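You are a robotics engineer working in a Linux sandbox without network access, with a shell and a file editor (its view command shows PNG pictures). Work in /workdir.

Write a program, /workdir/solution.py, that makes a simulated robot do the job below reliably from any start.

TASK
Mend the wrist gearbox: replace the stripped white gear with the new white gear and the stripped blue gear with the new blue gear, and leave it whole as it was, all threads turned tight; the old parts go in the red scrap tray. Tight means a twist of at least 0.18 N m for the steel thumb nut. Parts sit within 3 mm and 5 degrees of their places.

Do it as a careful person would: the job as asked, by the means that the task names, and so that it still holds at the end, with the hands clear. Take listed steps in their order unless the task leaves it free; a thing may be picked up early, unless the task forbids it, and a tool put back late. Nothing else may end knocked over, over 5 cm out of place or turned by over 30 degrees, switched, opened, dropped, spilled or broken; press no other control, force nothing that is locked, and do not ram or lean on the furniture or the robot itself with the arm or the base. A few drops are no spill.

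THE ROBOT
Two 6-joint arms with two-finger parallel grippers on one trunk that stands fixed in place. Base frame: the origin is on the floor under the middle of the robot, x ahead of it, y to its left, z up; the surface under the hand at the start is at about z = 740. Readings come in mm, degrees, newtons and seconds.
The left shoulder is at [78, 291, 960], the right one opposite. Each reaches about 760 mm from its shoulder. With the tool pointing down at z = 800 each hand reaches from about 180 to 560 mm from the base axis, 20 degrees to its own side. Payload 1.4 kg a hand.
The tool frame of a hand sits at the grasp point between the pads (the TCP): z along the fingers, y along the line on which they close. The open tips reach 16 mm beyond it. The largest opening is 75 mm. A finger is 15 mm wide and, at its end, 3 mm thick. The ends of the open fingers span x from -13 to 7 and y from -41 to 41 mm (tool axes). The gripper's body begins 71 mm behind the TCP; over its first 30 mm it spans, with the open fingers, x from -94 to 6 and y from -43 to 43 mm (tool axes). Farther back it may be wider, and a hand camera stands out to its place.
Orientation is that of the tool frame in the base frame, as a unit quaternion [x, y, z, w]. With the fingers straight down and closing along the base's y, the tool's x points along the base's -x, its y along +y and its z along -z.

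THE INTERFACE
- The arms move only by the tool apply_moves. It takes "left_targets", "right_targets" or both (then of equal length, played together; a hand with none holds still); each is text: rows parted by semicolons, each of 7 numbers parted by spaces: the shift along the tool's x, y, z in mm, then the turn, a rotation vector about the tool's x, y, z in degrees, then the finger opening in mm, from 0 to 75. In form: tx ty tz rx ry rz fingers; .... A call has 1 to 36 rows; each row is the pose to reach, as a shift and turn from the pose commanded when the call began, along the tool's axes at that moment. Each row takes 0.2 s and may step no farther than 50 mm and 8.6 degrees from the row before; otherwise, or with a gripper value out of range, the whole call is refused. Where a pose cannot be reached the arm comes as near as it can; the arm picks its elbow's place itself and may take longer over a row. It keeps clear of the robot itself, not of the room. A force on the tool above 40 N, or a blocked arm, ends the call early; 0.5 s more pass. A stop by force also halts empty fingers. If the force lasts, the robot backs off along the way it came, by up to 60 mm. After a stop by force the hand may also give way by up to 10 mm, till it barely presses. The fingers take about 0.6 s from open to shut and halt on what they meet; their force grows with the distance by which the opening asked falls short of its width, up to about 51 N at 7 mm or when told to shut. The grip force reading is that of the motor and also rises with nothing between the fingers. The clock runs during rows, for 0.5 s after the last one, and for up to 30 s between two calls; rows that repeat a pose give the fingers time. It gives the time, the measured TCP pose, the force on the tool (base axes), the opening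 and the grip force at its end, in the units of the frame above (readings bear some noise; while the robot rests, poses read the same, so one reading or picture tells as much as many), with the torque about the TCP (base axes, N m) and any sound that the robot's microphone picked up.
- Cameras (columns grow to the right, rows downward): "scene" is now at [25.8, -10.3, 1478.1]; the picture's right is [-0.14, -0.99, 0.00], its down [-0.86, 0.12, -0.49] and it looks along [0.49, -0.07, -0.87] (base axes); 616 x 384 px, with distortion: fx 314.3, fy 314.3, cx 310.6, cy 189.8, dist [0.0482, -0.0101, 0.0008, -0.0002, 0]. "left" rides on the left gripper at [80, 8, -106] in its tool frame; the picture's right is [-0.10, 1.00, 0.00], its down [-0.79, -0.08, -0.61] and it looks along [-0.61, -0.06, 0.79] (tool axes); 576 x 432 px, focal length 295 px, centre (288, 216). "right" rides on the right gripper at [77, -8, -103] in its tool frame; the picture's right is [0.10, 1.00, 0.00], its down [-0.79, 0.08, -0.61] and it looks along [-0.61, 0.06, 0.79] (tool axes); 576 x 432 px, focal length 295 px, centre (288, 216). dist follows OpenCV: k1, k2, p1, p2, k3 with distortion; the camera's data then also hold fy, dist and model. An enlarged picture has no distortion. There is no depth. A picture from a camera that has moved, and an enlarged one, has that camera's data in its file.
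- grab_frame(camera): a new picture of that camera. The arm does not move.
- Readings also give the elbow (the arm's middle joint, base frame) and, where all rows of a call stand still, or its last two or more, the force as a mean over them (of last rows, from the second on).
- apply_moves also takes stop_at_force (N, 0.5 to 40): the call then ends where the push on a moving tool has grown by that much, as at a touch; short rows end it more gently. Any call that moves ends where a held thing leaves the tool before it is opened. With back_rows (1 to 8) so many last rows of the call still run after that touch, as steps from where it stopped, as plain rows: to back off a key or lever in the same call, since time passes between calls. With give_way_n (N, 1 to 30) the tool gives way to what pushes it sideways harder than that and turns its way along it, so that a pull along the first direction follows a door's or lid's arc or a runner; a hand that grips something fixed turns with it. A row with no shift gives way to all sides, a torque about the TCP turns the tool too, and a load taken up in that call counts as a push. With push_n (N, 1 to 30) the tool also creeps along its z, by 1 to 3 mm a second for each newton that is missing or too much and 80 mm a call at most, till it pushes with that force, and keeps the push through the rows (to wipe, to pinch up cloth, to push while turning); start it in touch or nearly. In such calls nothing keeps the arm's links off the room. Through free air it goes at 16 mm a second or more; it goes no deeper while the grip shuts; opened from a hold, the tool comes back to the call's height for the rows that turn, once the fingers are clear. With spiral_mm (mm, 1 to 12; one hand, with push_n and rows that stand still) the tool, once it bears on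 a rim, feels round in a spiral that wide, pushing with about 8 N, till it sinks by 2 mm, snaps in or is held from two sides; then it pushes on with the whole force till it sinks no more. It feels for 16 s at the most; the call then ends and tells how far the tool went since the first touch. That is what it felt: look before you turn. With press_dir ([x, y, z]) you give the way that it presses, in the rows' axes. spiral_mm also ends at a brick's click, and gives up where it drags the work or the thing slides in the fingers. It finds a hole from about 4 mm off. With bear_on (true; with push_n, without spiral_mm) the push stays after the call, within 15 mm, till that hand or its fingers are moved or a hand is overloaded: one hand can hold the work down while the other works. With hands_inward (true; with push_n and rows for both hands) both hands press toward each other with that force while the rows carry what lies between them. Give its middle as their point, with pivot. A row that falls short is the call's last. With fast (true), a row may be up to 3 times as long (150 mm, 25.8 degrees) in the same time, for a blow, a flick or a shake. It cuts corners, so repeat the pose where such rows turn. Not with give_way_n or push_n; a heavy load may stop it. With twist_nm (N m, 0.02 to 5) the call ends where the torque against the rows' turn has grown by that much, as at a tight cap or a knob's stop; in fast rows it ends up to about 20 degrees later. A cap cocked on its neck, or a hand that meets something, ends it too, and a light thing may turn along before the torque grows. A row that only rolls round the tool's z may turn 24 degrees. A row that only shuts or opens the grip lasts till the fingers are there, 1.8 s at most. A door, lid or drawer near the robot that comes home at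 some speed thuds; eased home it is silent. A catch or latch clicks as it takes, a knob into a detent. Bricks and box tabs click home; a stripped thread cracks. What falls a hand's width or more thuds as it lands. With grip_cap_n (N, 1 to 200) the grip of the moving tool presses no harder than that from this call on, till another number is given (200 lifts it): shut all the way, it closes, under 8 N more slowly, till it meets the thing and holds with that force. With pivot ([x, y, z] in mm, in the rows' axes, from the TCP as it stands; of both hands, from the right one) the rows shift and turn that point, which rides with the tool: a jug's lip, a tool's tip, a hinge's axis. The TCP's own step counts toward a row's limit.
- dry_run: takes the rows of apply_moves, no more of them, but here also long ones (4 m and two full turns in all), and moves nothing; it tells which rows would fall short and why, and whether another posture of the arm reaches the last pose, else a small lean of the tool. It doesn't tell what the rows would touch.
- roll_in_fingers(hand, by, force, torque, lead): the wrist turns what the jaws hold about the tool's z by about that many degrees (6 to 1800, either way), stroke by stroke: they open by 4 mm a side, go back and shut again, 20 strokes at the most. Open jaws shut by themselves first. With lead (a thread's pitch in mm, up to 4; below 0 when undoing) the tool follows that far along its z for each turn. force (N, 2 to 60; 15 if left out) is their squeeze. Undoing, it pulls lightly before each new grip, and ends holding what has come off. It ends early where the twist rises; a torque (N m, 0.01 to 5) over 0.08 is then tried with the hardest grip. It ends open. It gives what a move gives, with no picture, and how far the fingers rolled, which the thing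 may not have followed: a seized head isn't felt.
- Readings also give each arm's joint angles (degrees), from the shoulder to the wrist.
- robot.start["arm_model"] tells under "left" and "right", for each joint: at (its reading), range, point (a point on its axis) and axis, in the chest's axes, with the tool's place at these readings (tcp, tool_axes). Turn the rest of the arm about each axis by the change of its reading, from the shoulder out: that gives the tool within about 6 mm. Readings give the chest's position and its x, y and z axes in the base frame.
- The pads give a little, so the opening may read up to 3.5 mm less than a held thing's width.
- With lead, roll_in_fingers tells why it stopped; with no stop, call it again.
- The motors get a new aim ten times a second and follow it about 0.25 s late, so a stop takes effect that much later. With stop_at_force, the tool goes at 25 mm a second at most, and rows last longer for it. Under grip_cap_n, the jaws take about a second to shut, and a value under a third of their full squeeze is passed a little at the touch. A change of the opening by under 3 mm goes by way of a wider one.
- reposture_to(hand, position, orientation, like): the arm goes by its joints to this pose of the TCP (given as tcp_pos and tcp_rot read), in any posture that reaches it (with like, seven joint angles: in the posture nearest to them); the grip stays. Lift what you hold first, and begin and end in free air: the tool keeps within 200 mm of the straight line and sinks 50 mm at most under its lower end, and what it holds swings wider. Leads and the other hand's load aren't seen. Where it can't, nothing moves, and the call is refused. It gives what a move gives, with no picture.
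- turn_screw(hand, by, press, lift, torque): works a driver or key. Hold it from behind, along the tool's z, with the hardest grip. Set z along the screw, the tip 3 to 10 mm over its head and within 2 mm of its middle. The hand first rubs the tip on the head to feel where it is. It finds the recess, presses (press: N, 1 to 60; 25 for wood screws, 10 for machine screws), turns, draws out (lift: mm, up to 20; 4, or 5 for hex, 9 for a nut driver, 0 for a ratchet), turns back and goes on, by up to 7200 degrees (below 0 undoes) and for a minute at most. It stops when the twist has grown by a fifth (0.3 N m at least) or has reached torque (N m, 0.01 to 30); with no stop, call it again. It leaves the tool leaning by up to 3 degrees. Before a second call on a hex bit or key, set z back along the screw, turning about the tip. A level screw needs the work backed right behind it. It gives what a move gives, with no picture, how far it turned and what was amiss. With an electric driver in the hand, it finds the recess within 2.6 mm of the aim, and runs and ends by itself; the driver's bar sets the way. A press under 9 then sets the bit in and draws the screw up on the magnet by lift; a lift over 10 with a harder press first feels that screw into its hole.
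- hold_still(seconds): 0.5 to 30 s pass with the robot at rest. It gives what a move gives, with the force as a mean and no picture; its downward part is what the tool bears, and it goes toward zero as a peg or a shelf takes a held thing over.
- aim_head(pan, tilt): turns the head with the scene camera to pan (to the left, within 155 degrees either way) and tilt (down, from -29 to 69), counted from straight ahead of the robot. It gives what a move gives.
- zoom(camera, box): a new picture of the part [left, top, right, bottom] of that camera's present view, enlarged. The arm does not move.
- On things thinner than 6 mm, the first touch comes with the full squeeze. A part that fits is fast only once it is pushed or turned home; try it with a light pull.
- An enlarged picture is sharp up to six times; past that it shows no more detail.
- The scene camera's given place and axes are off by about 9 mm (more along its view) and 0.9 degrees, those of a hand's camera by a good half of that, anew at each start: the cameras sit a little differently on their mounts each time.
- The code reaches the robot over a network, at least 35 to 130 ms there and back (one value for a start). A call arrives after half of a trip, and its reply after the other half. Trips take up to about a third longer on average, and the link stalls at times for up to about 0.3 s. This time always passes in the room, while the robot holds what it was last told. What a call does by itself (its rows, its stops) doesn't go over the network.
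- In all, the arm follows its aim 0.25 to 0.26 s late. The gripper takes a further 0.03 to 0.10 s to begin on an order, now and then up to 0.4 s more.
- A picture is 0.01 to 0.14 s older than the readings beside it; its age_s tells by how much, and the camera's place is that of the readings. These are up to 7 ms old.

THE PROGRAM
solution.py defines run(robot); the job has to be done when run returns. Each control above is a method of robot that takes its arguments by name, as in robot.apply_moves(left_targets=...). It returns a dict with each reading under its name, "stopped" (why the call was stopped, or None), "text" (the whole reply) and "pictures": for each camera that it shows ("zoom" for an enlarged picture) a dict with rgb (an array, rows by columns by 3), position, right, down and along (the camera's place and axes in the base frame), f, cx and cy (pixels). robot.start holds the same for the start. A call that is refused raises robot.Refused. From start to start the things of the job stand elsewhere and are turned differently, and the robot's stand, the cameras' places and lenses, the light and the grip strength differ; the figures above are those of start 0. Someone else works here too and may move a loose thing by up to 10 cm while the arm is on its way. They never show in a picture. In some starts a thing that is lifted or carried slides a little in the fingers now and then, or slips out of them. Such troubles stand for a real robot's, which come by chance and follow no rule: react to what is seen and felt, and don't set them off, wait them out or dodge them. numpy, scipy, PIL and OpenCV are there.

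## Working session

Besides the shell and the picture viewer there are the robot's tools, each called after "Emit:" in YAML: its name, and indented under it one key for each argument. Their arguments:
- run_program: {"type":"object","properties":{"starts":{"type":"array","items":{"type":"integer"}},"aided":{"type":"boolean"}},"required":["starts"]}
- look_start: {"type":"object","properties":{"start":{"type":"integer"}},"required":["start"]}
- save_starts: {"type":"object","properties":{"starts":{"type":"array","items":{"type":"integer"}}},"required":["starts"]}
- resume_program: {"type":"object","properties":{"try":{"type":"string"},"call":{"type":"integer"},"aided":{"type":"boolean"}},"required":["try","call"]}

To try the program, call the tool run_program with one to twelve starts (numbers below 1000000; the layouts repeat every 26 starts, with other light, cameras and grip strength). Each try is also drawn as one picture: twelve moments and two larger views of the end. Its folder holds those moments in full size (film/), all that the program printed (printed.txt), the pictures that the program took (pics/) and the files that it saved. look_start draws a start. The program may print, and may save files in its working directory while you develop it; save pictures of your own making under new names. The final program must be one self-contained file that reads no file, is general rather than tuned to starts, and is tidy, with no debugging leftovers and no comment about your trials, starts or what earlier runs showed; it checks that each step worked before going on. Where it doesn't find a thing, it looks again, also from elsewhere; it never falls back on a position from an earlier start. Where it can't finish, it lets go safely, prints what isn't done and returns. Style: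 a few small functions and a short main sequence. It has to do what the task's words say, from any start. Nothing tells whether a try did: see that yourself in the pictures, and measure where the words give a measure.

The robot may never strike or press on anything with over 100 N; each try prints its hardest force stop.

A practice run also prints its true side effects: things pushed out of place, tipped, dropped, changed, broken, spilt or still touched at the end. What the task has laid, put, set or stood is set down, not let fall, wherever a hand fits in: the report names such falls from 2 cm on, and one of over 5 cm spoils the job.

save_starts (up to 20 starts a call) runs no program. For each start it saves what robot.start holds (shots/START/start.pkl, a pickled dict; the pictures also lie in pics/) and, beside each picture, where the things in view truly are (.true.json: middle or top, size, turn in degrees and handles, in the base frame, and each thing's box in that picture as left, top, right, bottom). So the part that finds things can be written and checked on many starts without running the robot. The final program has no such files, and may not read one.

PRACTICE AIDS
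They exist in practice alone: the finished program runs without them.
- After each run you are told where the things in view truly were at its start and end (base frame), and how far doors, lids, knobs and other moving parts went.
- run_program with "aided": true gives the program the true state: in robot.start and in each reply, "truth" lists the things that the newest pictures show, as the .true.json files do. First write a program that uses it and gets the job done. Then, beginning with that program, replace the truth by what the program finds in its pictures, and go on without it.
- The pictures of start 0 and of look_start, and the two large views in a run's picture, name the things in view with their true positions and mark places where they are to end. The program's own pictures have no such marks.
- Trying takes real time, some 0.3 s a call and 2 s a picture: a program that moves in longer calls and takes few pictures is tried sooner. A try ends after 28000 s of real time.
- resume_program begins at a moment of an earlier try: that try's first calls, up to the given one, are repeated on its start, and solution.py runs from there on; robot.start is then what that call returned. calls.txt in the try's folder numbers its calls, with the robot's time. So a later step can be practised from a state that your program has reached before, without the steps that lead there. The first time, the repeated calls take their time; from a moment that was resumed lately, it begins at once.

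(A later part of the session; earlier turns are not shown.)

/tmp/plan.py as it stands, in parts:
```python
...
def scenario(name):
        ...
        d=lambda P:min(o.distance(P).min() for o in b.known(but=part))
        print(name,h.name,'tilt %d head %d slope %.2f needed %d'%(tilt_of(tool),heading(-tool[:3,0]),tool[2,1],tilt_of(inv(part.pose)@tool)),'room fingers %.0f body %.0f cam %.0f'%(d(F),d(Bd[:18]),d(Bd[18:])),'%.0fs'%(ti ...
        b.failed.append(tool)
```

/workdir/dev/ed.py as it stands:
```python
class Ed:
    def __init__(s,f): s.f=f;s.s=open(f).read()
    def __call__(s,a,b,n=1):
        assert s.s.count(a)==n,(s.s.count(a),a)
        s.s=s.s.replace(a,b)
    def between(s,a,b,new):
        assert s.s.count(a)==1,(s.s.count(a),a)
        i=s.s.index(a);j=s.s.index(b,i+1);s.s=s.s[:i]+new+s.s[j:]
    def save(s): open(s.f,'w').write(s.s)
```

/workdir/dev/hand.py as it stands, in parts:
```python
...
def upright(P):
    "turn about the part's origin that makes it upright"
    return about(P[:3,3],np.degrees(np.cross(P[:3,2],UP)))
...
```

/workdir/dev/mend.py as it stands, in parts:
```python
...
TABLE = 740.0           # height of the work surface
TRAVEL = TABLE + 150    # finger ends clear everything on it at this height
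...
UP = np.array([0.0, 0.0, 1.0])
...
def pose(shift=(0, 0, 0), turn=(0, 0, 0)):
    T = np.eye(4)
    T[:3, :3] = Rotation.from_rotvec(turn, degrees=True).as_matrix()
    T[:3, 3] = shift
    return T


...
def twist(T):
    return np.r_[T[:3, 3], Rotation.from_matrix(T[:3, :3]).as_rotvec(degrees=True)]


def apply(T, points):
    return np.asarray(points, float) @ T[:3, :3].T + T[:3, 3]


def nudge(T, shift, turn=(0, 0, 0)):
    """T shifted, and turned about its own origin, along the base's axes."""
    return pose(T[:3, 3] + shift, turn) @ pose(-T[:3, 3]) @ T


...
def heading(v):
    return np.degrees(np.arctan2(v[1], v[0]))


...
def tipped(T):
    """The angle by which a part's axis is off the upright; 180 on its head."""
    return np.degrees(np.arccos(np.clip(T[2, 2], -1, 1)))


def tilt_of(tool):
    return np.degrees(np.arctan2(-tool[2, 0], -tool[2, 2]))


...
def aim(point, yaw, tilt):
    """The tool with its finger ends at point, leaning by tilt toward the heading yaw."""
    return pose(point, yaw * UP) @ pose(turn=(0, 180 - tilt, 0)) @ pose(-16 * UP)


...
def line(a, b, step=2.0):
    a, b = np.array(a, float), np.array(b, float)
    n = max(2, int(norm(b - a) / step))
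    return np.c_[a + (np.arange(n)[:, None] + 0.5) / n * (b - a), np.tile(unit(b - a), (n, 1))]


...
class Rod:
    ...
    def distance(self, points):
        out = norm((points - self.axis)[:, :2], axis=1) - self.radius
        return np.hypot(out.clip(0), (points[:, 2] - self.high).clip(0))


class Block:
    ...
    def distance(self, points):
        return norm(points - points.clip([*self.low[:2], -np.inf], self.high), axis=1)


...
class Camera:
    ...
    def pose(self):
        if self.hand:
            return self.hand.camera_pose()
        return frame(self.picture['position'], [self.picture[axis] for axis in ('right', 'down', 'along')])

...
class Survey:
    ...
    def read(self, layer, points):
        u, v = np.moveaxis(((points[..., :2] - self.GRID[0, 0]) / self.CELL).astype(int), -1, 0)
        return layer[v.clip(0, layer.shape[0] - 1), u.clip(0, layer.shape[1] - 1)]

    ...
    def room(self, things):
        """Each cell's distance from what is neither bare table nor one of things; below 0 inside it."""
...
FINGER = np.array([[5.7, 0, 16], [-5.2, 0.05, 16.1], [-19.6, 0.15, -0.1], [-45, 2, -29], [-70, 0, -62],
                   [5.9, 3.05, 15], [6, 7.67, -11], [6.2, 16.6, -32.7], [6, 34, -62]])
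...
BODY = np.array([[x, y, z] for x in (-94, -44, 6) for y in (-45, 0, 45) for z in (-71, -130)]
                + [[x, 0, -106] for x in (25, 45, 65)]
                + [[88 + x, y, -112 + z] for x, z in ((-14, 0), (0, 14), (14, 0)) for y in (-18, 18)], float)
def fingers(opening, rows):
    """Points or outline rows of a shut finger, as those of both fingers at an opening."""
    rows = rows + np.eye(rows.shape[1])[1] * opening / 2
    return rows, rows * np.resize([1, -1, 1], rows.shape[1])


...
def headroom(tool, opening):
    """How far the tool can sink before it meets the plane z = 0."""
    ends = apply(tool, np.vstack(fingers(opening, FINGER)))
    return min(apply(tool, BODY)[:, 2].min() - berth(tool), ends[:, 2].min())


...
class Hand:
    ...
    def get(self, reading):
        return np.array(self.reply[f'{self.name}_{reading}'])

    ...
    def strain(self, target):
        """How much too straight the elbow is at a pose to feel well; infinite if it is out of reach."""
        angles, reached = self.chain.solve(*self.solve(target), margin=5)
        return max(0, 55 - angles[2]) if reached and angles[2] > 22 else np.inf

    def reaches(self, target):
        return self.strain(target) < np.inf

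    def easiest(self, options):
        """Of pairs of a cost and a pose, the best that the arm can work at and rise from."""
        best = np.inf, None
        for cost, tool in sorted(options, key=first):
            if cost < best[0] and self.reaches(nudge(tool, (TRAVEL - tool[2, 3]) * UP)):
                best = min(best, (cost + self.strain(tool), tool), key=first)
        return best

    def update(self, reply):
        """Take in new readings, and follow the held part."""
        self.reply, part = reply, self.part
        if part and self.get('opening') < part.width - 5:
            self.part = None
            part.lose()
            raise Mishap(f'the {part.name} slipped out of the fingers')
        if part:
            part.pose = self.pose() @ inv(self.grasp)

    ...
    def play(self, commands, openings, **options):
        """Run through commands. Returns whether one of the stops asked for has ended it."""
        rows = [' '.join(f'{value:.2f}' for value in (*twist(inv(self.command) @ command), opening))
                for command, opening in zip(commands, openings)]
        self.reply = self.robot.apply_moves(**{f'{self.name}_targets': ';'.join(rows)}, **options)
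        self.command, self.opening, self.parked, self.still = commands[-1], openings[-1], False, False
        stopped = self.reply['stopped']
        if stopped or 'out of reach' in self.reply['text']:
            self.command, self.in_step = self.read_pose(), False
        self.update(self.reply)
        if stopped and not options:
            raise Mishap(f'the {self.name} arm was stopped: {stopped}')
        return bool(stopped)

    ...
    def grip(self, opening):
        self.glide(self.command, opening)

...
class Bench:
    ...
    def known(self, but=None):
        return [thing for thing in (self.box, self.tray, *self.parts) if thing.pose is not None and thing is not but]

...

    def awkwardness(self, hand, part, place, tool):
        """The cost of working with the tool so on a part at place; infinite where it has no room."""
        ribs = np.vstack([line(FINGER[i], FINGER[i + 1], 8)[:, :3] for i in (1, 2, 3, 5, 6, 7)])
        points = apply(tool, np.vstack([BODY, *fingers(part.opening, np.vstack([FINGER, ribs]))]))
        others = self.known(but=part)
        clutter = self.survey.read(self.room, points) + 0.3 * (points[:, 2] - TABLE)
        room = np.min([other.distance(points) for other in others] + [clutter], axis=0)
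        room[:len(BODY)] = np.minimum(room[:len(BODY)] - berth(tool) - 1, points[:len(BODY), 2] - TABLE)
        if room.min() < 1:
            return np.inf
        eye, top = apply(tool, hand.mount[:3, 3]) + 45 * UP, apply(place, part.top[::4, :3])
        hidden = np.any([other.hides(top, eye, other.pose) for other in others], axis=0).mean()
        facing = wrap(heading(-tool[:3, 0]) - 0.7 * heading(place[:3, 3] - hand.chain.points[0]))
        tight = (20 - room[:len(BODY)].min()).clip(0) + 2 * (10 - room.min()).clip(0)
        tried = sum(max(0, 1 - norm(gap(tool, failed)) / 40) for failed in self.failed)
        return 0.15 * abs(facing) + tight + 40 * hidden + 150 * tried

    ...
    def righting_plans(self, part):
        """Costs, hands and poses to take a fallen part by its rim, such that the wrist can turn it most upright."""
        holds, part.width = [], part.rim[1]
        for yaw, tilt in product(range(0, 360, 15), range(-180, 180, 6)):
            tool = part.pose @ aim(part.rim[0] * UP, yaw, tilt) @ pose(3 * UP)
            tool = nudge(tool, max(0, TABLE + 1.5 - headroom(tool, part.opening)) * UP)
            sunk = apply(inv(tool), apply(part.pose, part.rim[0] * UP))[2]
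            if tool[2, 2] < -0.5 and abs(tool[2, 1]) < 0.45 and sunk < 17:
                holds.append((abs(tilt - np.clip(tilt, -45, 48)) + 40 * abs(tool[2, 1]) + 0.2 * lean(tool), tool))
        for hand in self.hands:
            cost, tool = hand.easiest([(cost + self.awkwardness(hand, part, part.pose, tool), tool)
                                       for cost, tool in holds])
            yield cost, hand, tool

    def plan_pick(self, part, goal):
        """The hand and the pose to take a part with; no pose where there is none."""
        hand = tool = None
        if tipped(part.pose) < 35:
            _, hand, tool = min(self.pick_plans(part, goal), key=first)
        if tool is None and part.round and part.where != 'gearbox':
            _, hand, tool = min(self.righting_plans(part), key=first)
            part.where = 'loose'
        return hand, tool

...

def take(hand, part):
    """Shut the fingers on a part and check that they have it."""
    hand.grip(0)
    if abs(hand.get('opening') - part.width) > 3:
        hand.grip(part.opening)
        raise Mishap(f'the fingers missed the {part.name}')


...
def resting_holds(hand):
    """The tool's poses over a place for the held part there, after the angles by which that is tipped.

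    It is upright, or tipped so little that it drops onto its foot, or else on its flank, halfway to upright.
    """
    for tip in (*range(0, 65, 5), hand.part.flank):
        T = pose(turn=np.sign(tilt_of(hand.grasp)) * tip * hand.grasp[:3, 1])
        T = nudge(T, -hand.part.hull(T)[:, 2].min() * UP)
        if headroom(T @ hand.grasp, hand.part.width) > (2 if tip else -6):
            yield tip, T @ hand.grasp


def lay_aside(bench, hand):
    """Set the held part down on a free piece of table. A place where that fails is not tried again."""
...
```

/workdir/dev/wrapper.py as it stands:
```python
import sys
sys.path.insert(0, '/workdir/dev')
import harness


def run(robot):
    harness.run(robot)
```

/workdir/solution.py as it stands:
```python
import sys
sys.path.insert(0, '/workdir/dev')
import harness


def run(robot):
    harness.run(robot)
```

```bash
cd /workdir; cat > /tmp/plan2.py <<'E'
exec(open('/tmp/plan.py').read().split("for name in ('1683'")[0])
b,part=scenario('1683');part.width=25
print(b.hands[0].chain.limits.T)
ribs=np.vstack([line(FINGER[i], FINGER[i + 1], 8)[:, :3] for i in (1, 2, 3, 5, 6, 7)])
d=lambda P:min(o.distance(P).min() for o in b.known(but=part))
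for yaw, tilt in product(range(0, 360, 15), range(-180, 180, 12)):
    tool = part.pose @ aim(part.rim[0] * UP, yaw, tilt) @ pose(3 * UP)
    tool = nudge(tool, max(0, TABLE + 1.5 - headroom(tool, part.opening)) * UP)
    sunk = apply(inv(tool), apply(part.pose, part.rim[0] * UP))[2]
    if tool[2, 2] < -0.5 and abs(tool[2, 1]) < 0.45 and sunk < 17 and abs(tool[2,1])<.1:
        P=apply(tool,np.vstack(fingers(part.opening,np.vstack([FINGER,ribs]))));Bd=apply(tool,BODY)
        A=np.vstack([P,Bd]);cl=(b.survey.read(b.room,A)+0.3*(A[:,2]-TABLE)).min()
        print('tilt %d head %d needed %d'%(tilt_of(tool),heading(-tool[:3,0]),tilt),'fingers %.0f body %.0f cam %.0f clutter %.0f'%(d(P),d(Bd[:18]),d(Bd[18:]),cl),['%.0f %.0f %s'%(b.awkwardness(h,part,part.pose,tool),h.strain(tool),h.reaches(nudge(tool,(TRAVEL-tool[2,3])*UP))) for h in b.hands])
E
python3 /tmp/plan2.py
```

```text
0 [[-148.  -88.    2.  -88.    2. -118.]
 [ 173.  118.  175.   88.  178.  118.]]
0 tilt -29 head 48 needed 60 fingers 0 body 1 cam 44 clutter 131 ['inf 5 False', 'inf inf False']
0 tilt -17 head 48 needed 72 fingers 0 body 7 cam 53 clutter 151 ['inf 0 True', 'inf inf False']
0 tilt -5 head 48 needed 84 fingers 0 body 5 cam 63 clutter 148 ['inf 0 True', 'inf inf False']
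0 tilt 6 head 48 needed 96 fingers 0 body 7 cam 73 clutter 124 ['inf 0 True', 'inf 14 False']
0 tilt 18 head 48 needed 108 fingers 0 body 18 cam 82 clutter 102 ['inf 0 True', 'inf 0 True']
0 tilt 30 head 48 needed 120 fingers 0 body 20 cam 91 clutter 83 ['inf 0 True', 'inf 0 True']
0 tilt 42 head 48 needed 132 fingers 2 body 24 cam 97 clutter 67 ['27 0 True', '19 0 True']
0 tilt 54 head 48 needed 144 fingers 2 body 32 cam 98 clutter 58 ['41 0 True', '32 0 True']
0 tilt -30 head -131 needed -120 fingers 0 body 27 cam 58 clutter 67 ['inf 0 True', 'inf inf False']
0 tilt -18 head -131 needed -108 fingers 0 body 17 cam 51 clutter 85 ['inf 0 True', 'inf inf False']
0 tilt -5 head -131 needed -96 fingers 0 body 10 cam 50 clutter 100 ['inf 0 True', 'inf inf False']
0 tilt 5 head -131 needed -84 fingers 0 body 8 cam 44 clutter 118 ['inf 0 True', 'inf inf False']
0 tilt 17 head -131 needed -72 fingers 0 body 3 cam 42 clutter 137 ['inf 0 True', 'inf inf False']
0 tilt 30 head -131 needed -60 fingers 0 body 0 cam 47 clutter 147 ['inf 0 True', 'inf inf False']
0 tilt 41 head -131 needed -48 fingers 0 body 9 cam 57 clutter 131 ['inf 0 False', 'inf inf False']
0 tilt 54 head -131 needed -36 fingers 0 body 8 cam 67 clutter 120 ['inf inf False', 'inf inf False']
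```

```bash
cd /workdir; cat > /tmp/e.py <<'E'
from ed import Ed
rep=Ed('/workdir/dev/mend.py')
rep('''    def awkwardness(self, hand, part, place, tool):
        """The cost of working with the tool so on a part at place; infinite where it has no room."""''',
'''    def awkwardness(self, hand, part, place, tool, least=1):
        """The cost of working with the tool so on a part at place; infinite without the least room to spare."""''')
rep("        if room.min() < 1:\n","        if room.min() < least:\n")
rep('''        """Costs, hands and poses to take a fallen part by its rim, such that the wrist can turn it most upright."""''',
'''        """Costs, hands, poses and widths to take a fallen part by its rim, so that it can be turned most upright."""''')
rep('''            cost, tool = hand.easiest([(cost + self.awkwardness(hand, part, part.pose, tool), tool)
                                       for cost, tool in holds])
            yield cost, hand, tool
''','''            cost, tool = hand.easiest([(cost + self.awkwardness(hand, part, part.pose, tool, least=4), tool)
                                       for cost, tool in holds])
            yield cost, hand, tool, part.width

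    def pinch_plans(self, part):
        """The same to pinch it anyhow from above: a last resort, to get it out into the open."""
        hull = part.hull(part.pose)
        middle = (hull.min(0) + hull.max(0)) / 2
        for hand, yaw in product(self.hands, range(0, 360, 15)):
            tools = [aim(middle - 3 * UP, yaw, tilt) for tilt in (0, 22, 45)]
            part.width = np.ptp(hull @ tools[0][:3, 1]) - 1
            cost, tool = hand.easiest([(2 * self.awkwardness(hand, part, part.pose, tool), tool) for tool in tools])
            yield 120 + cost, hand, tool, part.width
''')
rep('''            _, hand, tool = min(self.righting_plans(part), key=first)
''','''            _, hand, tool, part.width = min(*self.righting_plans(part), *self.pinch_plans(part), key=first)
''')
rep("        if part and self.get('opening') < part.width - 5:\n","        if part and self.get('opening') < 3:\n")
rep("command), opening))\n","command), min(opening, 75)))\n")
rep('''def take(hand, part):
    """Shut the fingers on a part and check that they have it."""
    hand.grip(0)
    if abs(hand.get('opening') - part.width) > 3:
''','''def askew(grasp):
    """Whether the fingers close on a part other than square to its axis."""
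    return abs(grasp[2, 1]) > 0.2


def take(hand, part, may_turn=False):
    """Shut the fingers on a part and check that they have it."""
    hand.grip(0)
    if not (4 if may_turn else part.width - 3) <= hand.get('opening') <= part.width + 3:
''')
rep('''        take(hand, part)
    except Mishap:''','''        take(hand, part, may_turn=askew(grasp))
    except Mishap:''')
rep('''    It is upright, or tipped so little that it drops onto its foot, or else on its flank, halfway to upright.
    """
    for tip in (*range(0, 65, 5), hand.part.flank):
        T = pose(turn=np.sign(tilt_of(hand.grasp)) * tip * hand.grasp[:3, 1])
        T = nudge(T, -hand.part.hull(T)[:, 2].min() * UP)
        if headroom(T @ hand.grasp, hand.part.width) > (2 if tip else -6):
            yield tip, T @ hand.grasp
''','''    It is upright, or tipped so little that it drops onto its foot, or else on its flank, halfway to upright.
    One that is held askew stays as it is.
    """
    part, grasp = hand.part, hand.grasp
    turns = [np.sign(tilt_of(grasp)) * tip * grasp[:3, 1] for tip in (*range(0, 65, 5), part.flank)]
    for turn in [twist(part.pose)[3:]] if askew(grasp) else turns:
        T = nudge(pose(turn=turn), -part.hull(pose(turn=turn))[:, 2].min() * UP)
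        if headroom(T @ grasp, part.width) > (2 if turn.any() and not askew(grasp) else -6):
            yield tipped(T), T @ grasp
''')
rep.save()
E
PYTHONPATH=dev python3 /tmp/e.py; awk 'length>120' dev/mend.py; sed -i "s/'room fingers/'w %.0f'%part.width,'room fingers/" /tmp/plan.py; python3 /tmp/plan.py
cp dev/wrapper.py solution.py; echo '{"rebuild":"049_start1683","call":74,"gy":-50,"step":2,"until":3,"lost":"left thumb nut","lost_at":[440,30,820],"exp":"once","picks":4}' > dev/cfg.json
```

```text
0 1683 left tilt 45 head -30 slope 0.00 needed 134 w 18 room fingers 9 body 55 cam 122 2s
0 1683 right tilt 45 head 15 slope 0.00 needed 135 w 26 room fingers 12 body 54 cam 127 2s
0 1683 left tilt 45 head -75 slope 0.00 needed -44 w 23 room fingers 1 body 29 cam 61 2s
0 1683 right tilt 45 head 59 slope 0.00 needed 135 w 26 room fingers 1 body 19 cam 76 2s
0 1683 right tilt 0 head 150 slope 0.00 needed -89 w 18 room fingers 4 body 23 cam 36 2s
0 1516 right tilt 12 head 113 slope 0.00 needed -77 w 25 room fingers 16 body 23 cam 21 3s
0 1516 left tilt 12 head -66 slope 0.00 needed 102 w 25 room fingers 30 body 27 cam 97 3s
0 1516 right tilt -30 head 113 slope 0.00 needed -120 w 25 room fingers 35 body 46 cam 81 4s
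0 1516 left tilt 48 head -66 slope 0.00 needed 138 w 25 room fingers 37 body 47 cam 110 3s
0 1516 right tilt 22 head 29 slope 0.00 needed -67 w 16 room fingers 36 body 38 cam 135 3s
```

Emit:
resume_program:
  try: "049_start1683"
  call: 74
  aided: true

```text
start 1683: the program ran to its end; ended at 366 s after 99 calls; force stops 0; side effects: none; picture: runs/052_start1683/film.png
truly, at the start (base frame, mm): white gear middle [421.0, 277.0, 759.0], turned 98.0 degrees; blue gear middle [599.0, -116.0, 755.0], turned -165.0 degrees; brass gear middle [490.0, -82.0, 809.0], turned -90.0 degrees; bearing bar middle [490.0, -50.0, 824.0], turned -90.0 degrees; steel thumb nut middle [490.0, 38.0, 835.0], turned -90.0 degrees; steel thumb nut middle [490.0, -138.0, 835.0], turned -90.0 degrees; stripped white gear middle [490.0, -19.0, 800.0], turned -90.0 degrees; stripped blue gear middle [490.0, -50.0, 804.0], turned -90.0 degrees; red scrap tray top [490.0, -340.0, 744.0], turned -90.0 degrees; red scrap tray middle [490.0, -340.0, 754.0], turned -90.0 degrees
truly, at the end (base frame, mm): white gear middle [421.0, 277.0, 759.0], turned 98.0 degrees; blue gear middle [599.0, -116.0, 755.0], turned -165.0 degrees; brass gear middle [490.0, -82.0, 809.0], turned -90.0 degrees; bearing bar middle [490.0, -50.0, 824.0], turned -90.0 degrees; steel thumb nut middle [390.0, -20.0, 747.0], turned -137.0 degrees; steel thumb nut middle [490.0, -138.0, 835.0], turned -90.0 degrees; stripped white gear middle [490.0, -19.0, 800.0], turned -90.0 degrees; stripped blue gear middle [490.0, -50.0, 804.0], turned -90.0 degrees; red scrap tray top [490.0, -340.0, 744.0], turned -90.0 degrees; red scrap tray middle [490.0, -340.0, 754.0], turned -90.0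 degrees
173 done
```

```bash
cd /workdir; d=$(ls -d runs/*start1683 | tail -1); echo $d; grep -v "START" $d/log.txt | sed -n '/STEP 2/,$p' | cut -c1-170
```

```text
runs/052_start1683
 110   220 ==== STEP 2 lay the left thumb nut aside real 92
 110   220 > hunt left thumb nut
 111   225   . r app 17 126 -445 -115 6 -0 10 50  => [ 241.  -480.3  946.5] o 50.2 F [-1.  1. -1.] Mz 0.01 e124 
 116   226 see scene left thumb nut 0.21 [477.   45.5 829.5] lean [ 0.3 -0.8] d [-6.8  0.6 -4.5  0.3 -0.8 -0. ] est-true [45.1  4.6 84. ]
 117   226 see scene left thumb nut 0.22 [478.1  45.6 827.1] lean [ 0.3 -0.8] d [-5.6  0.8 -3.9  0.3 -0.8 -0. ] est-true [46.3  4.8 81.6]
 118   226 see scene left thumb nut 0.21 [478.8  45.9 824.7] lean [ 0.2 -0.6] d [-4.9  1.  -3.3  0.2 -0.6 -0. ] est-true [47.   5.  79.2]
 119   226 look_round scene left thumb nut [420.6  43. ] 21s 0.46 [424.5  34.7 756.2] tip 105 est-true [-2.4 -0.7  1.2]
 120   226 look_round scene left thumb nut [429.2  40. ] 37s 0.66 [426.9  35.4 752.9] tip 89 est-true [-0.2  0.6  0. ]
 120   226 note left thumb nut loose tip 89 [([438.0, 34.0, 753.0], 90), ([490.0, -138.0, 835.0], 0)]
 120   226 plan left 1s tilt 45 head -30 slope 0.00 needed 128 width 16
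 120   226 > pick left thumb nut table
 120   226 plan left 1s tilt 45 head -30 slope 0.00 needed 128 width 16
 121   272   . l app 12 -27 -448 82 25 -19 39 40  => [429.7  46.5 899.3] o 40.3 F [-5.  3. -1.] Mz 0.09 e116 
 122   274   . l app 5 66 4 68 -0 0 0 40  => [428.2  44.5 802.8] o 40.3 F [ 1. -2.  1.] Mz 0.04 e124 
 124   275 see left left thumb nut 0.51 [428.   31.6 751.4] lean [-96.3 -53.4] d [ 1.1 -3.8 -1.5 -1.4  1.2  0. ] est-true [ 0.9 -3.2 -1.7]
 125   277   . l app 1 10 -2 14 1 0 -1 30  => [429.   42.2 785.3] o 30.0 F [-2.  1.  1.] Mz 0.02 e124 
 126   279   . l app 8 21 2 22 -0 0 0 30 {'stop_at_force': 8} => [430.4  42.4 756.3] o 30.0 F [-0.  0.  2.] Mz -0.02 e124 
 126   279 FEEL height 0.7 ends [437.5  54.8 744.4 422.5  28.8 745.3] body low 768
 127   280   . l app 1 -0 -0 0 -0 -0 0 0  => [430.2  42.4 755.5] o 14.5 F [ 0. -0.  0.] Mz 0.02 e124 
 127   280 > draw_off left left thumb nut
 128   285   . l app 20 -67 -7 -70 -0 -0 0 0 {'stop_at_force': 20} => [430.4  42.1 849.9] o 14.5 F [-0.  1. -1.] Mz -0.01 e119 
 128   285 < draw_off left thumb nut to seat [-55.4 -13.8  17.7 -39.8  84.8  40.7]
 128   285 > put left table
 128   285 > lay_aside left
 128   285 > set_down left
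 129   286   . l app 2 -33 -4 -34 -0 -0 -0 0  => [430.7  42.9 897.6] o 14.5 F [-1. -0. -2.] Mz 0.01 e114 
 130   288   . l app 5 20 -68 -10 23 2 23 0  => [379.2  -6.2 898.4] o 14.5 F [ 2. -1.  0.] Mz 0.05 e114 
 131   289   . l app 5 65 7 69 0 0 -0 0  => [378.9  -8.6 802.1] o 14.5 F [-1.  2. -0.] Mz 0.0 e122 
 133   290 see left left thumb nut 0.53 [371.7 -20.5 797.1] lean [-115.3  -12.8] d [ 3.  -0.5  0.1 -0.3  1.2  3.3] est-true [-0.3 -3.3 -0.2]
 134   295   . l app 16 43 3 42 2 -0 3 0 {'stop_at_force': 8} => [383.3 -14.3 757.3] o 14.5 F [ 2. -2. -2.] Mz 0.0 e123 stopped in row 16 (left hand)
 134   295 FEEL height -0.9 ends [386.8 -15.6 745.4 373.6 -21.6 745.4] body low 763
 134   295 > release left loose
 135   296   . l app 1 0 0 0 -0 -0 -0 30  => [382.3 -12.7 756.2] o 29.7 F [-1. -1. -1.] Mz 0.08 e123 
 136   297   . l app 4 -33 -2 -31 -0 0 0 30  => [381.4 -12.6 800.8] o 29.7 F [ 1. -1. -1.] Mz -0.02 e122 
 138   298 see left left thumb nut 0.53 [373.5 -25.3 751.9] lean [104.7  62.3] d [-1.9  1.1 -0.9 -0.9  2.5  1.5] est-true [-0.4 -6.2 -1.5]
 138   298 note left thumb nut loose tip 93 [([387.0, -23.0, 753.0], 90), ([490.0, -138.0, 835.0], 0)]
 138   298 > pick left thumb nut table
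 138   298 plan right 2s tilt 8 head 21 slope -0.02 needed 102 width 25
 139   303   . l app 4 -70 -5 -67 0 -0 0 30  => [382.6 -13.2 897.9] o 29.7 F [ 0.  0. -2.] Mz 0.0 e114 
 140   304   . l rep 1   => [382.5 -13.2 897.7] o 29.7 F [1. 0. 0.] Mz 0.01 e114 
 141   308   . l app 18 302 75 -385 -46 16 -68 30  => [235.9 458.4 944.8] o 29.7 F [-0. -0. -2.] Mz -0.02 e126 
 142   311   . r app 12 -3 473 45 -10 12 -35 48  => [383.3 -32.5 906.1] o 48.5 F [-4. -4. -1.] Mz -0.01 e75 
 143   312   . r app 5 15 1 96 0 0 -0 48  => [385.7 -28.1 810.4] o 48.5 F [ 0. -1.  1.] Mz 0.02 e86 
 145   314 see right left thumb nut 0.61 [372.7 -18.8 754.9] lean [78.2 79.9] d [-0.9  6.5  3.   1.  -1.9  4.5] est-true [-1.4  0.8  1.7]
 146   316   . r app 1 1 7 12 -1 -2 -4 38  => [383.8 -20.4 797.4] o 38.3 F [-0.  0.  1.] Mz 0.03 e89 
 147   318   . r app 8 6 0 29 0 0 -0 38 {'stop_at_force': 8} => [383.7 -20.5 768.3] o 38.3 F [-1. -1.  0.] Mz -0.02 e91 
 147   318 FEEL height 1.1 ends [367.6  -0.3 751.4 384.1 -34.8 752.1] body low 836
 148   319   . r app 1 0 0 0 0 -0 0 0  => [383.7 -20.3 769.1] o 24.1 F [1. 0. 3.] Mz 0.0 e91 
 148   319 > draw_off right left thumb nut
 149   323   . r app 19 -20 -0 -91 -0 -0 0 0 {'stop_at_force': 20} => [383.1 -21.1 858. ] o 24.1 F [ 3.  2. -2.] Mz 0.03 e83 
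 149   323 < draw_off left thumb nut to seat [-110.8  -63.2   15.6  -21.1   89.4   19.2]
 149   323 > put right table
 149   323 > lay_aside right
 149   323 > set_down right
 150   324   . r app 2 -10 -0 -47 0 0 0 0  => [382.9 -22.1 905.6] o 24.1 F [ 2.  1. -1.] Mz -0.01 e76 
 151   326   . r app 7 18 -4 3 -18 -40 -27 0  => [370.  -32.6 899.1] o 24.1 F [ 2.  2. -1.] Mz -0.04 e132 
 152   328   . r app 5 74 -1 57 -0 0 0 0  => [371.4 -31.6 804.6] o 24.1 F [ 0. -0.  1.] Mz 0.02 e139 
 154   329 see right left thumb nut 0.58 [368.5 -22.7 788.8] lean [-41.8  27.1] d [ 0.2 -0.4 -0.5  0.7 -0.4 -0.1] est-true [-0.2  0.5  2.6]
 155   333   . r app 15 47 -0 37 -0 1 -0 0 {'stop_at_force': 8} => [377.7 -24.8 765. ] o 24.1 F [ 0.  0. -2.] Mz 0.06 e139 stopped in row 14 (right hand)
 156   335   . r app 5 18 2 6 -1 3 1 0 {'stop_at_force': 12} => [382.4 -20.1 764.7] o 24.1 F [ 1.  1. -1.] Mz 0.01 e139 stopped in row 5 (right hand)
 157   337   . r app 6 21 4 -0 -1 4 1 0 {'stop_at_force': 17} => [384.  -18.3 762.9] o 24.1 F [-2. -2.  7.] Mz -0.05 e138 
 157   337 FEEL height 0.4 ends [373.5   1.1 748.4 393.9 -11.7 748.9] body low 742
 157   337 > release right loose
 158   338   . r app 1 0 0 0 -0 -0 -0 38  => [381.3 -20.  758.9] o 38.0 F [ 0. -0.  2.] Mz 0.05 e138 
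 159   339   . r app 4 -36 0 -27 -0 0 -0 38  => [372.1 -29.6 789.1] o 38.0 F [ 0. -0. -2.] Mz 0.01 e138 
 161   340 see right left thumb nut 0.27 [382.7 -10.8 738.6] lean [-37.7  18.4] d [ 0.9 -1.7 -8.9  2.4 -4.3  3. ] est-true [ 1.   7.1 -2.9]
 161   340 > hunt left thumb nut
 162   342   . r app 4 -88 1 -68 -0 -0 -0 38  => [373.7 -28.5 900.7] o 38.0 F [ 0.  0. -2.] Mz -0.05 e130 
 163   343   . r rep 1   => [373.6 -28.5 900.4] o 38.0 F [ 1.  0. -1.] Mz 0.0 e130 
 164   347   . r app 17 242 -130 -384 45 25 58 38  => [ 242.9 -479.6  947.2] o 38.0 F [-2.  1. -1.] Mz -0.02 e124 
 169   348 see scene left thumb nut 0.21 [477.   45.5 829.5] lean [ 0.4 -0.9] d [-6.8  0.7 -4.5  0.4 -0.9 -0. ] est-true [93.1 58.6 90. ]
 170   348 see scene left thumb nut 0.23 [478.2  45.7 827.1] lean [ 0.2 -0.9] d [-5.6  0.8 -3.9  0.2 -0.9 -0. ] est-true [94.3 58.8 87.6]
 171   348 see scene left thumb nut 0.21 [478.7  45.9 824.6] lean [ 0.3 -0.4] d [-5.   1.  -3.4  0.3 -0.4 -0. ] est-true [94.9 59.  85.1]
 172   348 look_round scene left thumb nut [367.6 -15.6] 17s 0.73 [382.9 -13.2 740.4] tip 2 est-true [-1.3  0.3  0.8]
 173   348 look_round scene left thumb nut [382.6 -13.1] 29s 0.74 [382.9 -13.1 740.2] tip 2 est-true [-1.2  0.4  0.7]
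 173   348 note left thumb nut table tip 2 [([390.0, -20.0, 747.0], 0), ([490.0, -138.0, 835.0], 0)]
 173   348 plan right 0s tilt 22 head 41 slope 0.00 needed 22 width 25
 173   348 PRINT done
 173   348 end real 397
```

```bash
cd /workdir; cp dev/mend.py dev/mend_v9.py; echo '{"rebuild":"049_start1516","call":462,"gy":-100,"step":14,"until":15,"lost":"right thumb nut","lost_at":[400,-60,750],"exp":"once","picks":5}' > dev/cfg.json
```

```text
(no output)
```

Emit:
resume_program:
  try: "049_start1516"
  call: 462
  aided: true

```text
start 1516: the program ran to its end; ended at 1166 s after 148 calls; force stops 0; side effects: none; picture: runs/053_start1516/film.png
truly, at the start (base frame, mm): white gear middle [352.0, -94.0, 759.0], turned 135.0 degrees; blue gear middle [416.0, 302.0, 755.0], turned 67.0 degrees; brass gear middle [490.0, -132.0, 809.0], turned -90.0 degrees; bearing bar middle [490.0, -100.0, 824.0], turned -90.0 degrees; steel thumb nut middle [490.0, -12.0, 835.0], turned -90.0 degrees; steel thumb nut middle [490.0, -188.0, 835.0], turned -90.0 degrees; stripped white gear middle [490.0, -69.0, 800.0], turned -90.0 degrees; stripped blue gear middle [490.0, -100.0, 804.0], turned -90.0 degrees; red scrap tray top [490.0, -390.0, 744.0], turned -90.0 degrees; red scrap tray middle [490.0, -390.0, 754.0], turned -90.0 degrees
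truly, at the end (base frame, mm): white gear middle [490.0, -69.0, 800.0], turned 103.0 degrees; blue gear middle [490.0, -100.0, 804.0], turned 34.0 degrees; brass gear middle [490.0, -132.0, 809.0], turned -90.0 degrees; bearing bar middle [490.0, -101.0, 824.0], turned -90.0 degrees; steel thumb nut middle [490.0, -12.0, 835.0], turned 12.0 degrees; steel thumb nut middle [490.0, -188.0, 835.0], turned 165.0 degrees; stripped white gear middle [489.0, -419.0, 763.0], turned -120.0 degrees; stripped blue gear middle [489.0, -362.0, 759.0], turned -108.0 degrees; red scrap tray top [490.0, -390.0, 744.0], turned -90.0 degrees; red scrap tray middle [490.0, -390.0, 754.0], turned -90.0 degrees; leaflet middle [718.0, -69.0, 873.0], turned -85.0 degrees
610 The right thumb nut is down on the bar and tight: 0.57 N m read.
610 done
```

```bash
cd /workdir; d=$(ls -d runs/*start1516 | tail -1); echo $d; grep -v "START" $d/log.txt | sed -n '/STEP 14/,$p' | grep -v "  \. \|LAG" | cut -c1-150
```

```text
runs/053_start1516
 500   895 ==== STEP 14 screw the right thumb nut on real 84
 500   895 > hunt right thumb nut
 506   901 see scene right thumb nut 0.30 [ 489.  -168.5  830. ] lean [-0.2 -0.5] d [-5.1  0.7 -4.  -0.2 -0.5  0. ] est-true [  83.9 -127.1   84.5]
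 507   901 see scene right thumb nut 0.18 [ 487.6 -175.2  828.4] lean [ 0.9 -1. ] d [-6.5 -6.  -2.6  0.9 -1.   0. ] est-true [  82.2 -134.    82.9]
 508   901 see scene right thumb nut 0.18 [ 487.8 -168.5  823.8] lean [ 0.1 -1. ] d [-6.3  0.7 -4.2  0.1 -1.  -0. ] est-true [  82.6 -127.2   78.3]
 509   901 look_round scene right thumb nut [393.1 -42.9] 19s 0.65 [398.4 -36.4 753. ] tip 89 est-true [-0.8 -0.   0. ]
 510   901 look_round scene right thumb nut [401.4 -43.1] 31s 0.63 [398.5 -36.3 753. ] tip 89 est-true [-0.8  0.   0. ]
 510   901 note right thumb nut loose tip 89 [([490.0, -12.0, 835.0], 0), ([401.0, -60.0, 753.0], 90)]
 510   901 plan right 3s tilt 11 head 113 slope -0.00 needed -77 width 25
 510   901 > pick right thumb nut gearbox
 510   901 plan right 3s tilt 11 head 113 slope -0.00 needed -77 width 25
 514   950 see right right thumb nut 0.63 [398.4 -32.2 754.4] lean [  56.  -111.9] d [-0.   4.1  1.4  1.1  0.8 -0.2] est-true [-0.8  4.1  1.3]
 516   954 FEEL height 0.2 ends [387.4 -54.  750.2 422.  -39.  750.3] body low 835
 517   955 > draw_off right right thumb nut
 518   960 < draw_off right thumb nut to seat [-90.6 139.7  18.5  53.2  79.  -52.2]
 518   960 > put right gearbox
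 518   960 > lay_aside right
 518   960 > set_down right
 523   965 see right right thumb nut 0.66 [383.4 -39.8 789.7] lean [41.4 18.2] d [ 0.3  0.2 -0.5 -0.1  0.   0.1] est-true [-2.7  2.9  2. ]
 524   969 FEEL height 1.3 ends [380.7 -59.8 755.7 403.  -49.8 755.8] body low 771
 524   969 > release right loose
 528   973 see right right thumb nut 0.18 [383.1 -35.3 747. ] lean [35.8 18.7] d [-3.5  7.3 -0.  -3.4  0.   1.8] est-true [-4.8  4.   5.7]
 528   973 > hunt right thumb nut
 536   980 see scene right thumb nut 0.22 [ 487.6 -167.5  829. ] lean [-0.4 -1. ] d [-6.5  1.7 -5.  -0.4 -1.  -0. ] est-true [  -6.6 -174.1    1.5]
 537   980 see scene right thumb nut 0.14 [ 488.4 -174.4  828.5] lean [ 0.6 -0.4] d [-5.7 -5.3 -2.5  0.6 -0.4  0. ] est-true [  -5.9 -181.2    1. ]
 538   980 see scene right thumb nut 0.17 [ 487.5 -176.6  825.3] lean [ 1.1 -0.2] d [-6.6 -7.4 -2.7  1.1 -0.2  0.1] est-true [  -6.8 -183.4   -2.2]
 539   980 look_round scene right thumb nut [375.5 -42.9] 18s 0.72 [389.7 -43.8 740.3] tip 2 est-true [-0.8 -0.1  0.8]
 540   980 look_round scene right thumb nut [389.5 -43.6] 29s 0.72 [389.8 -43.8 740.4] tip 2 est-true [-0.8 -0.1  0.9]
 540   980 note right thumb nut table tip 2 [([490.0, -12.0, 835.0], 0), ([389.0, -60.0, 747.0], 0)]
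 540   980 plan left 0s tilt 22 head -31 slope 0.00 needed 22 width 25
 540   980 > pick right thumb nut gearbox
 540   980 plan right 3s tilt 22 head 37 slope 0.00 needed 22 width 25
 544  1024 see right right thumb nut 0.73 [388.6 -40.7 742.1] lean [-0.2  0.2] d [-1.2  3.1  2.1 -0.2  0.2  0.2] est-true [-1.6  2.8  2.6]
 546  1028 FEEL height 1.4 ends [372.9 -28.4 747.4 396.4 -58.7 747.4] body low 822
 548  1030 > put right gearbox
 548  1030 > install right
 553  1035 see right right thumb nut 0.71 [ 491.5 -170.4  858.5] lean [0.2 0.7] d [-0.4 -0.1 -0.1  0.2  0.4  0. ] est-true [-1.5 -1.1 -1. ]
 555  1035 orient right 0.63 d [ 1.5  1.4  0.8  0.4 -0.2  0. ] off [ 4.  13.8 -8.1 -3.3  3.7  2.6]
 556  1037 > line_up right
 559  1040 < line_up right thumb nut to seat [ -0.9  -0.2  14.5   0.1   0.2 -22.6]
 559  1040 > slide_on right
 560  1042 < slide_on right thumb nut to seat [ -0.6  -0.5   5.2   0.1   0.1 -22.7]
 560  1042 > release right gearbox
 564  1045 see right right thumb nut 0.66 [ 494.9 -170.2  834.9] lean [-0.1  0.2] d [ 1.4 -0.4  1.6 -0.3  0.2  0.2] est-true [ 0.8 -1.   1.4]
 564  1045 > approach -1
 569  1051 orient right 0.67 d [-0.8  0.1 -0.9 -0.   0.2  0.1] off [ 3.3 13.9 -9.  -3.4  3.9  2.7]
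 571  1055 FEEL height 0.5 ends [ 469.5 -169.6  838.9  517.9 -181.1  838.9] body low 914
 573  1057 > spin -1 5.9
 590  1140 > tighten
 609  1165 orient right 0.66 d [ 0.7 -0.3  0.4  0.1 -0.2 -0. ] off [ 3.9 13.6 -8.6 -3.3  3.7  2.7]
 610  1165 see right right thumb nut 0.66 [ 494.4 -170.4  828. ] lean [-0.3  0.3] d [ 0.3 -1.3  0.  -0.3  0.3  0.3] est-true [ 0.3 -1.2  0.5]
 610  1165 PRINT The right thumb nut is down on the bar and tight: 0.57 N m read.
 610  1165 PRINT done
 610  1165 end real 521
```

```bash
cd /workdir; echo '{}' > dev/cfg.json; cmp dev/mend.py dev/mend_v9.py && cp dev/mend.py solution.py
```

```text
(no output)
```

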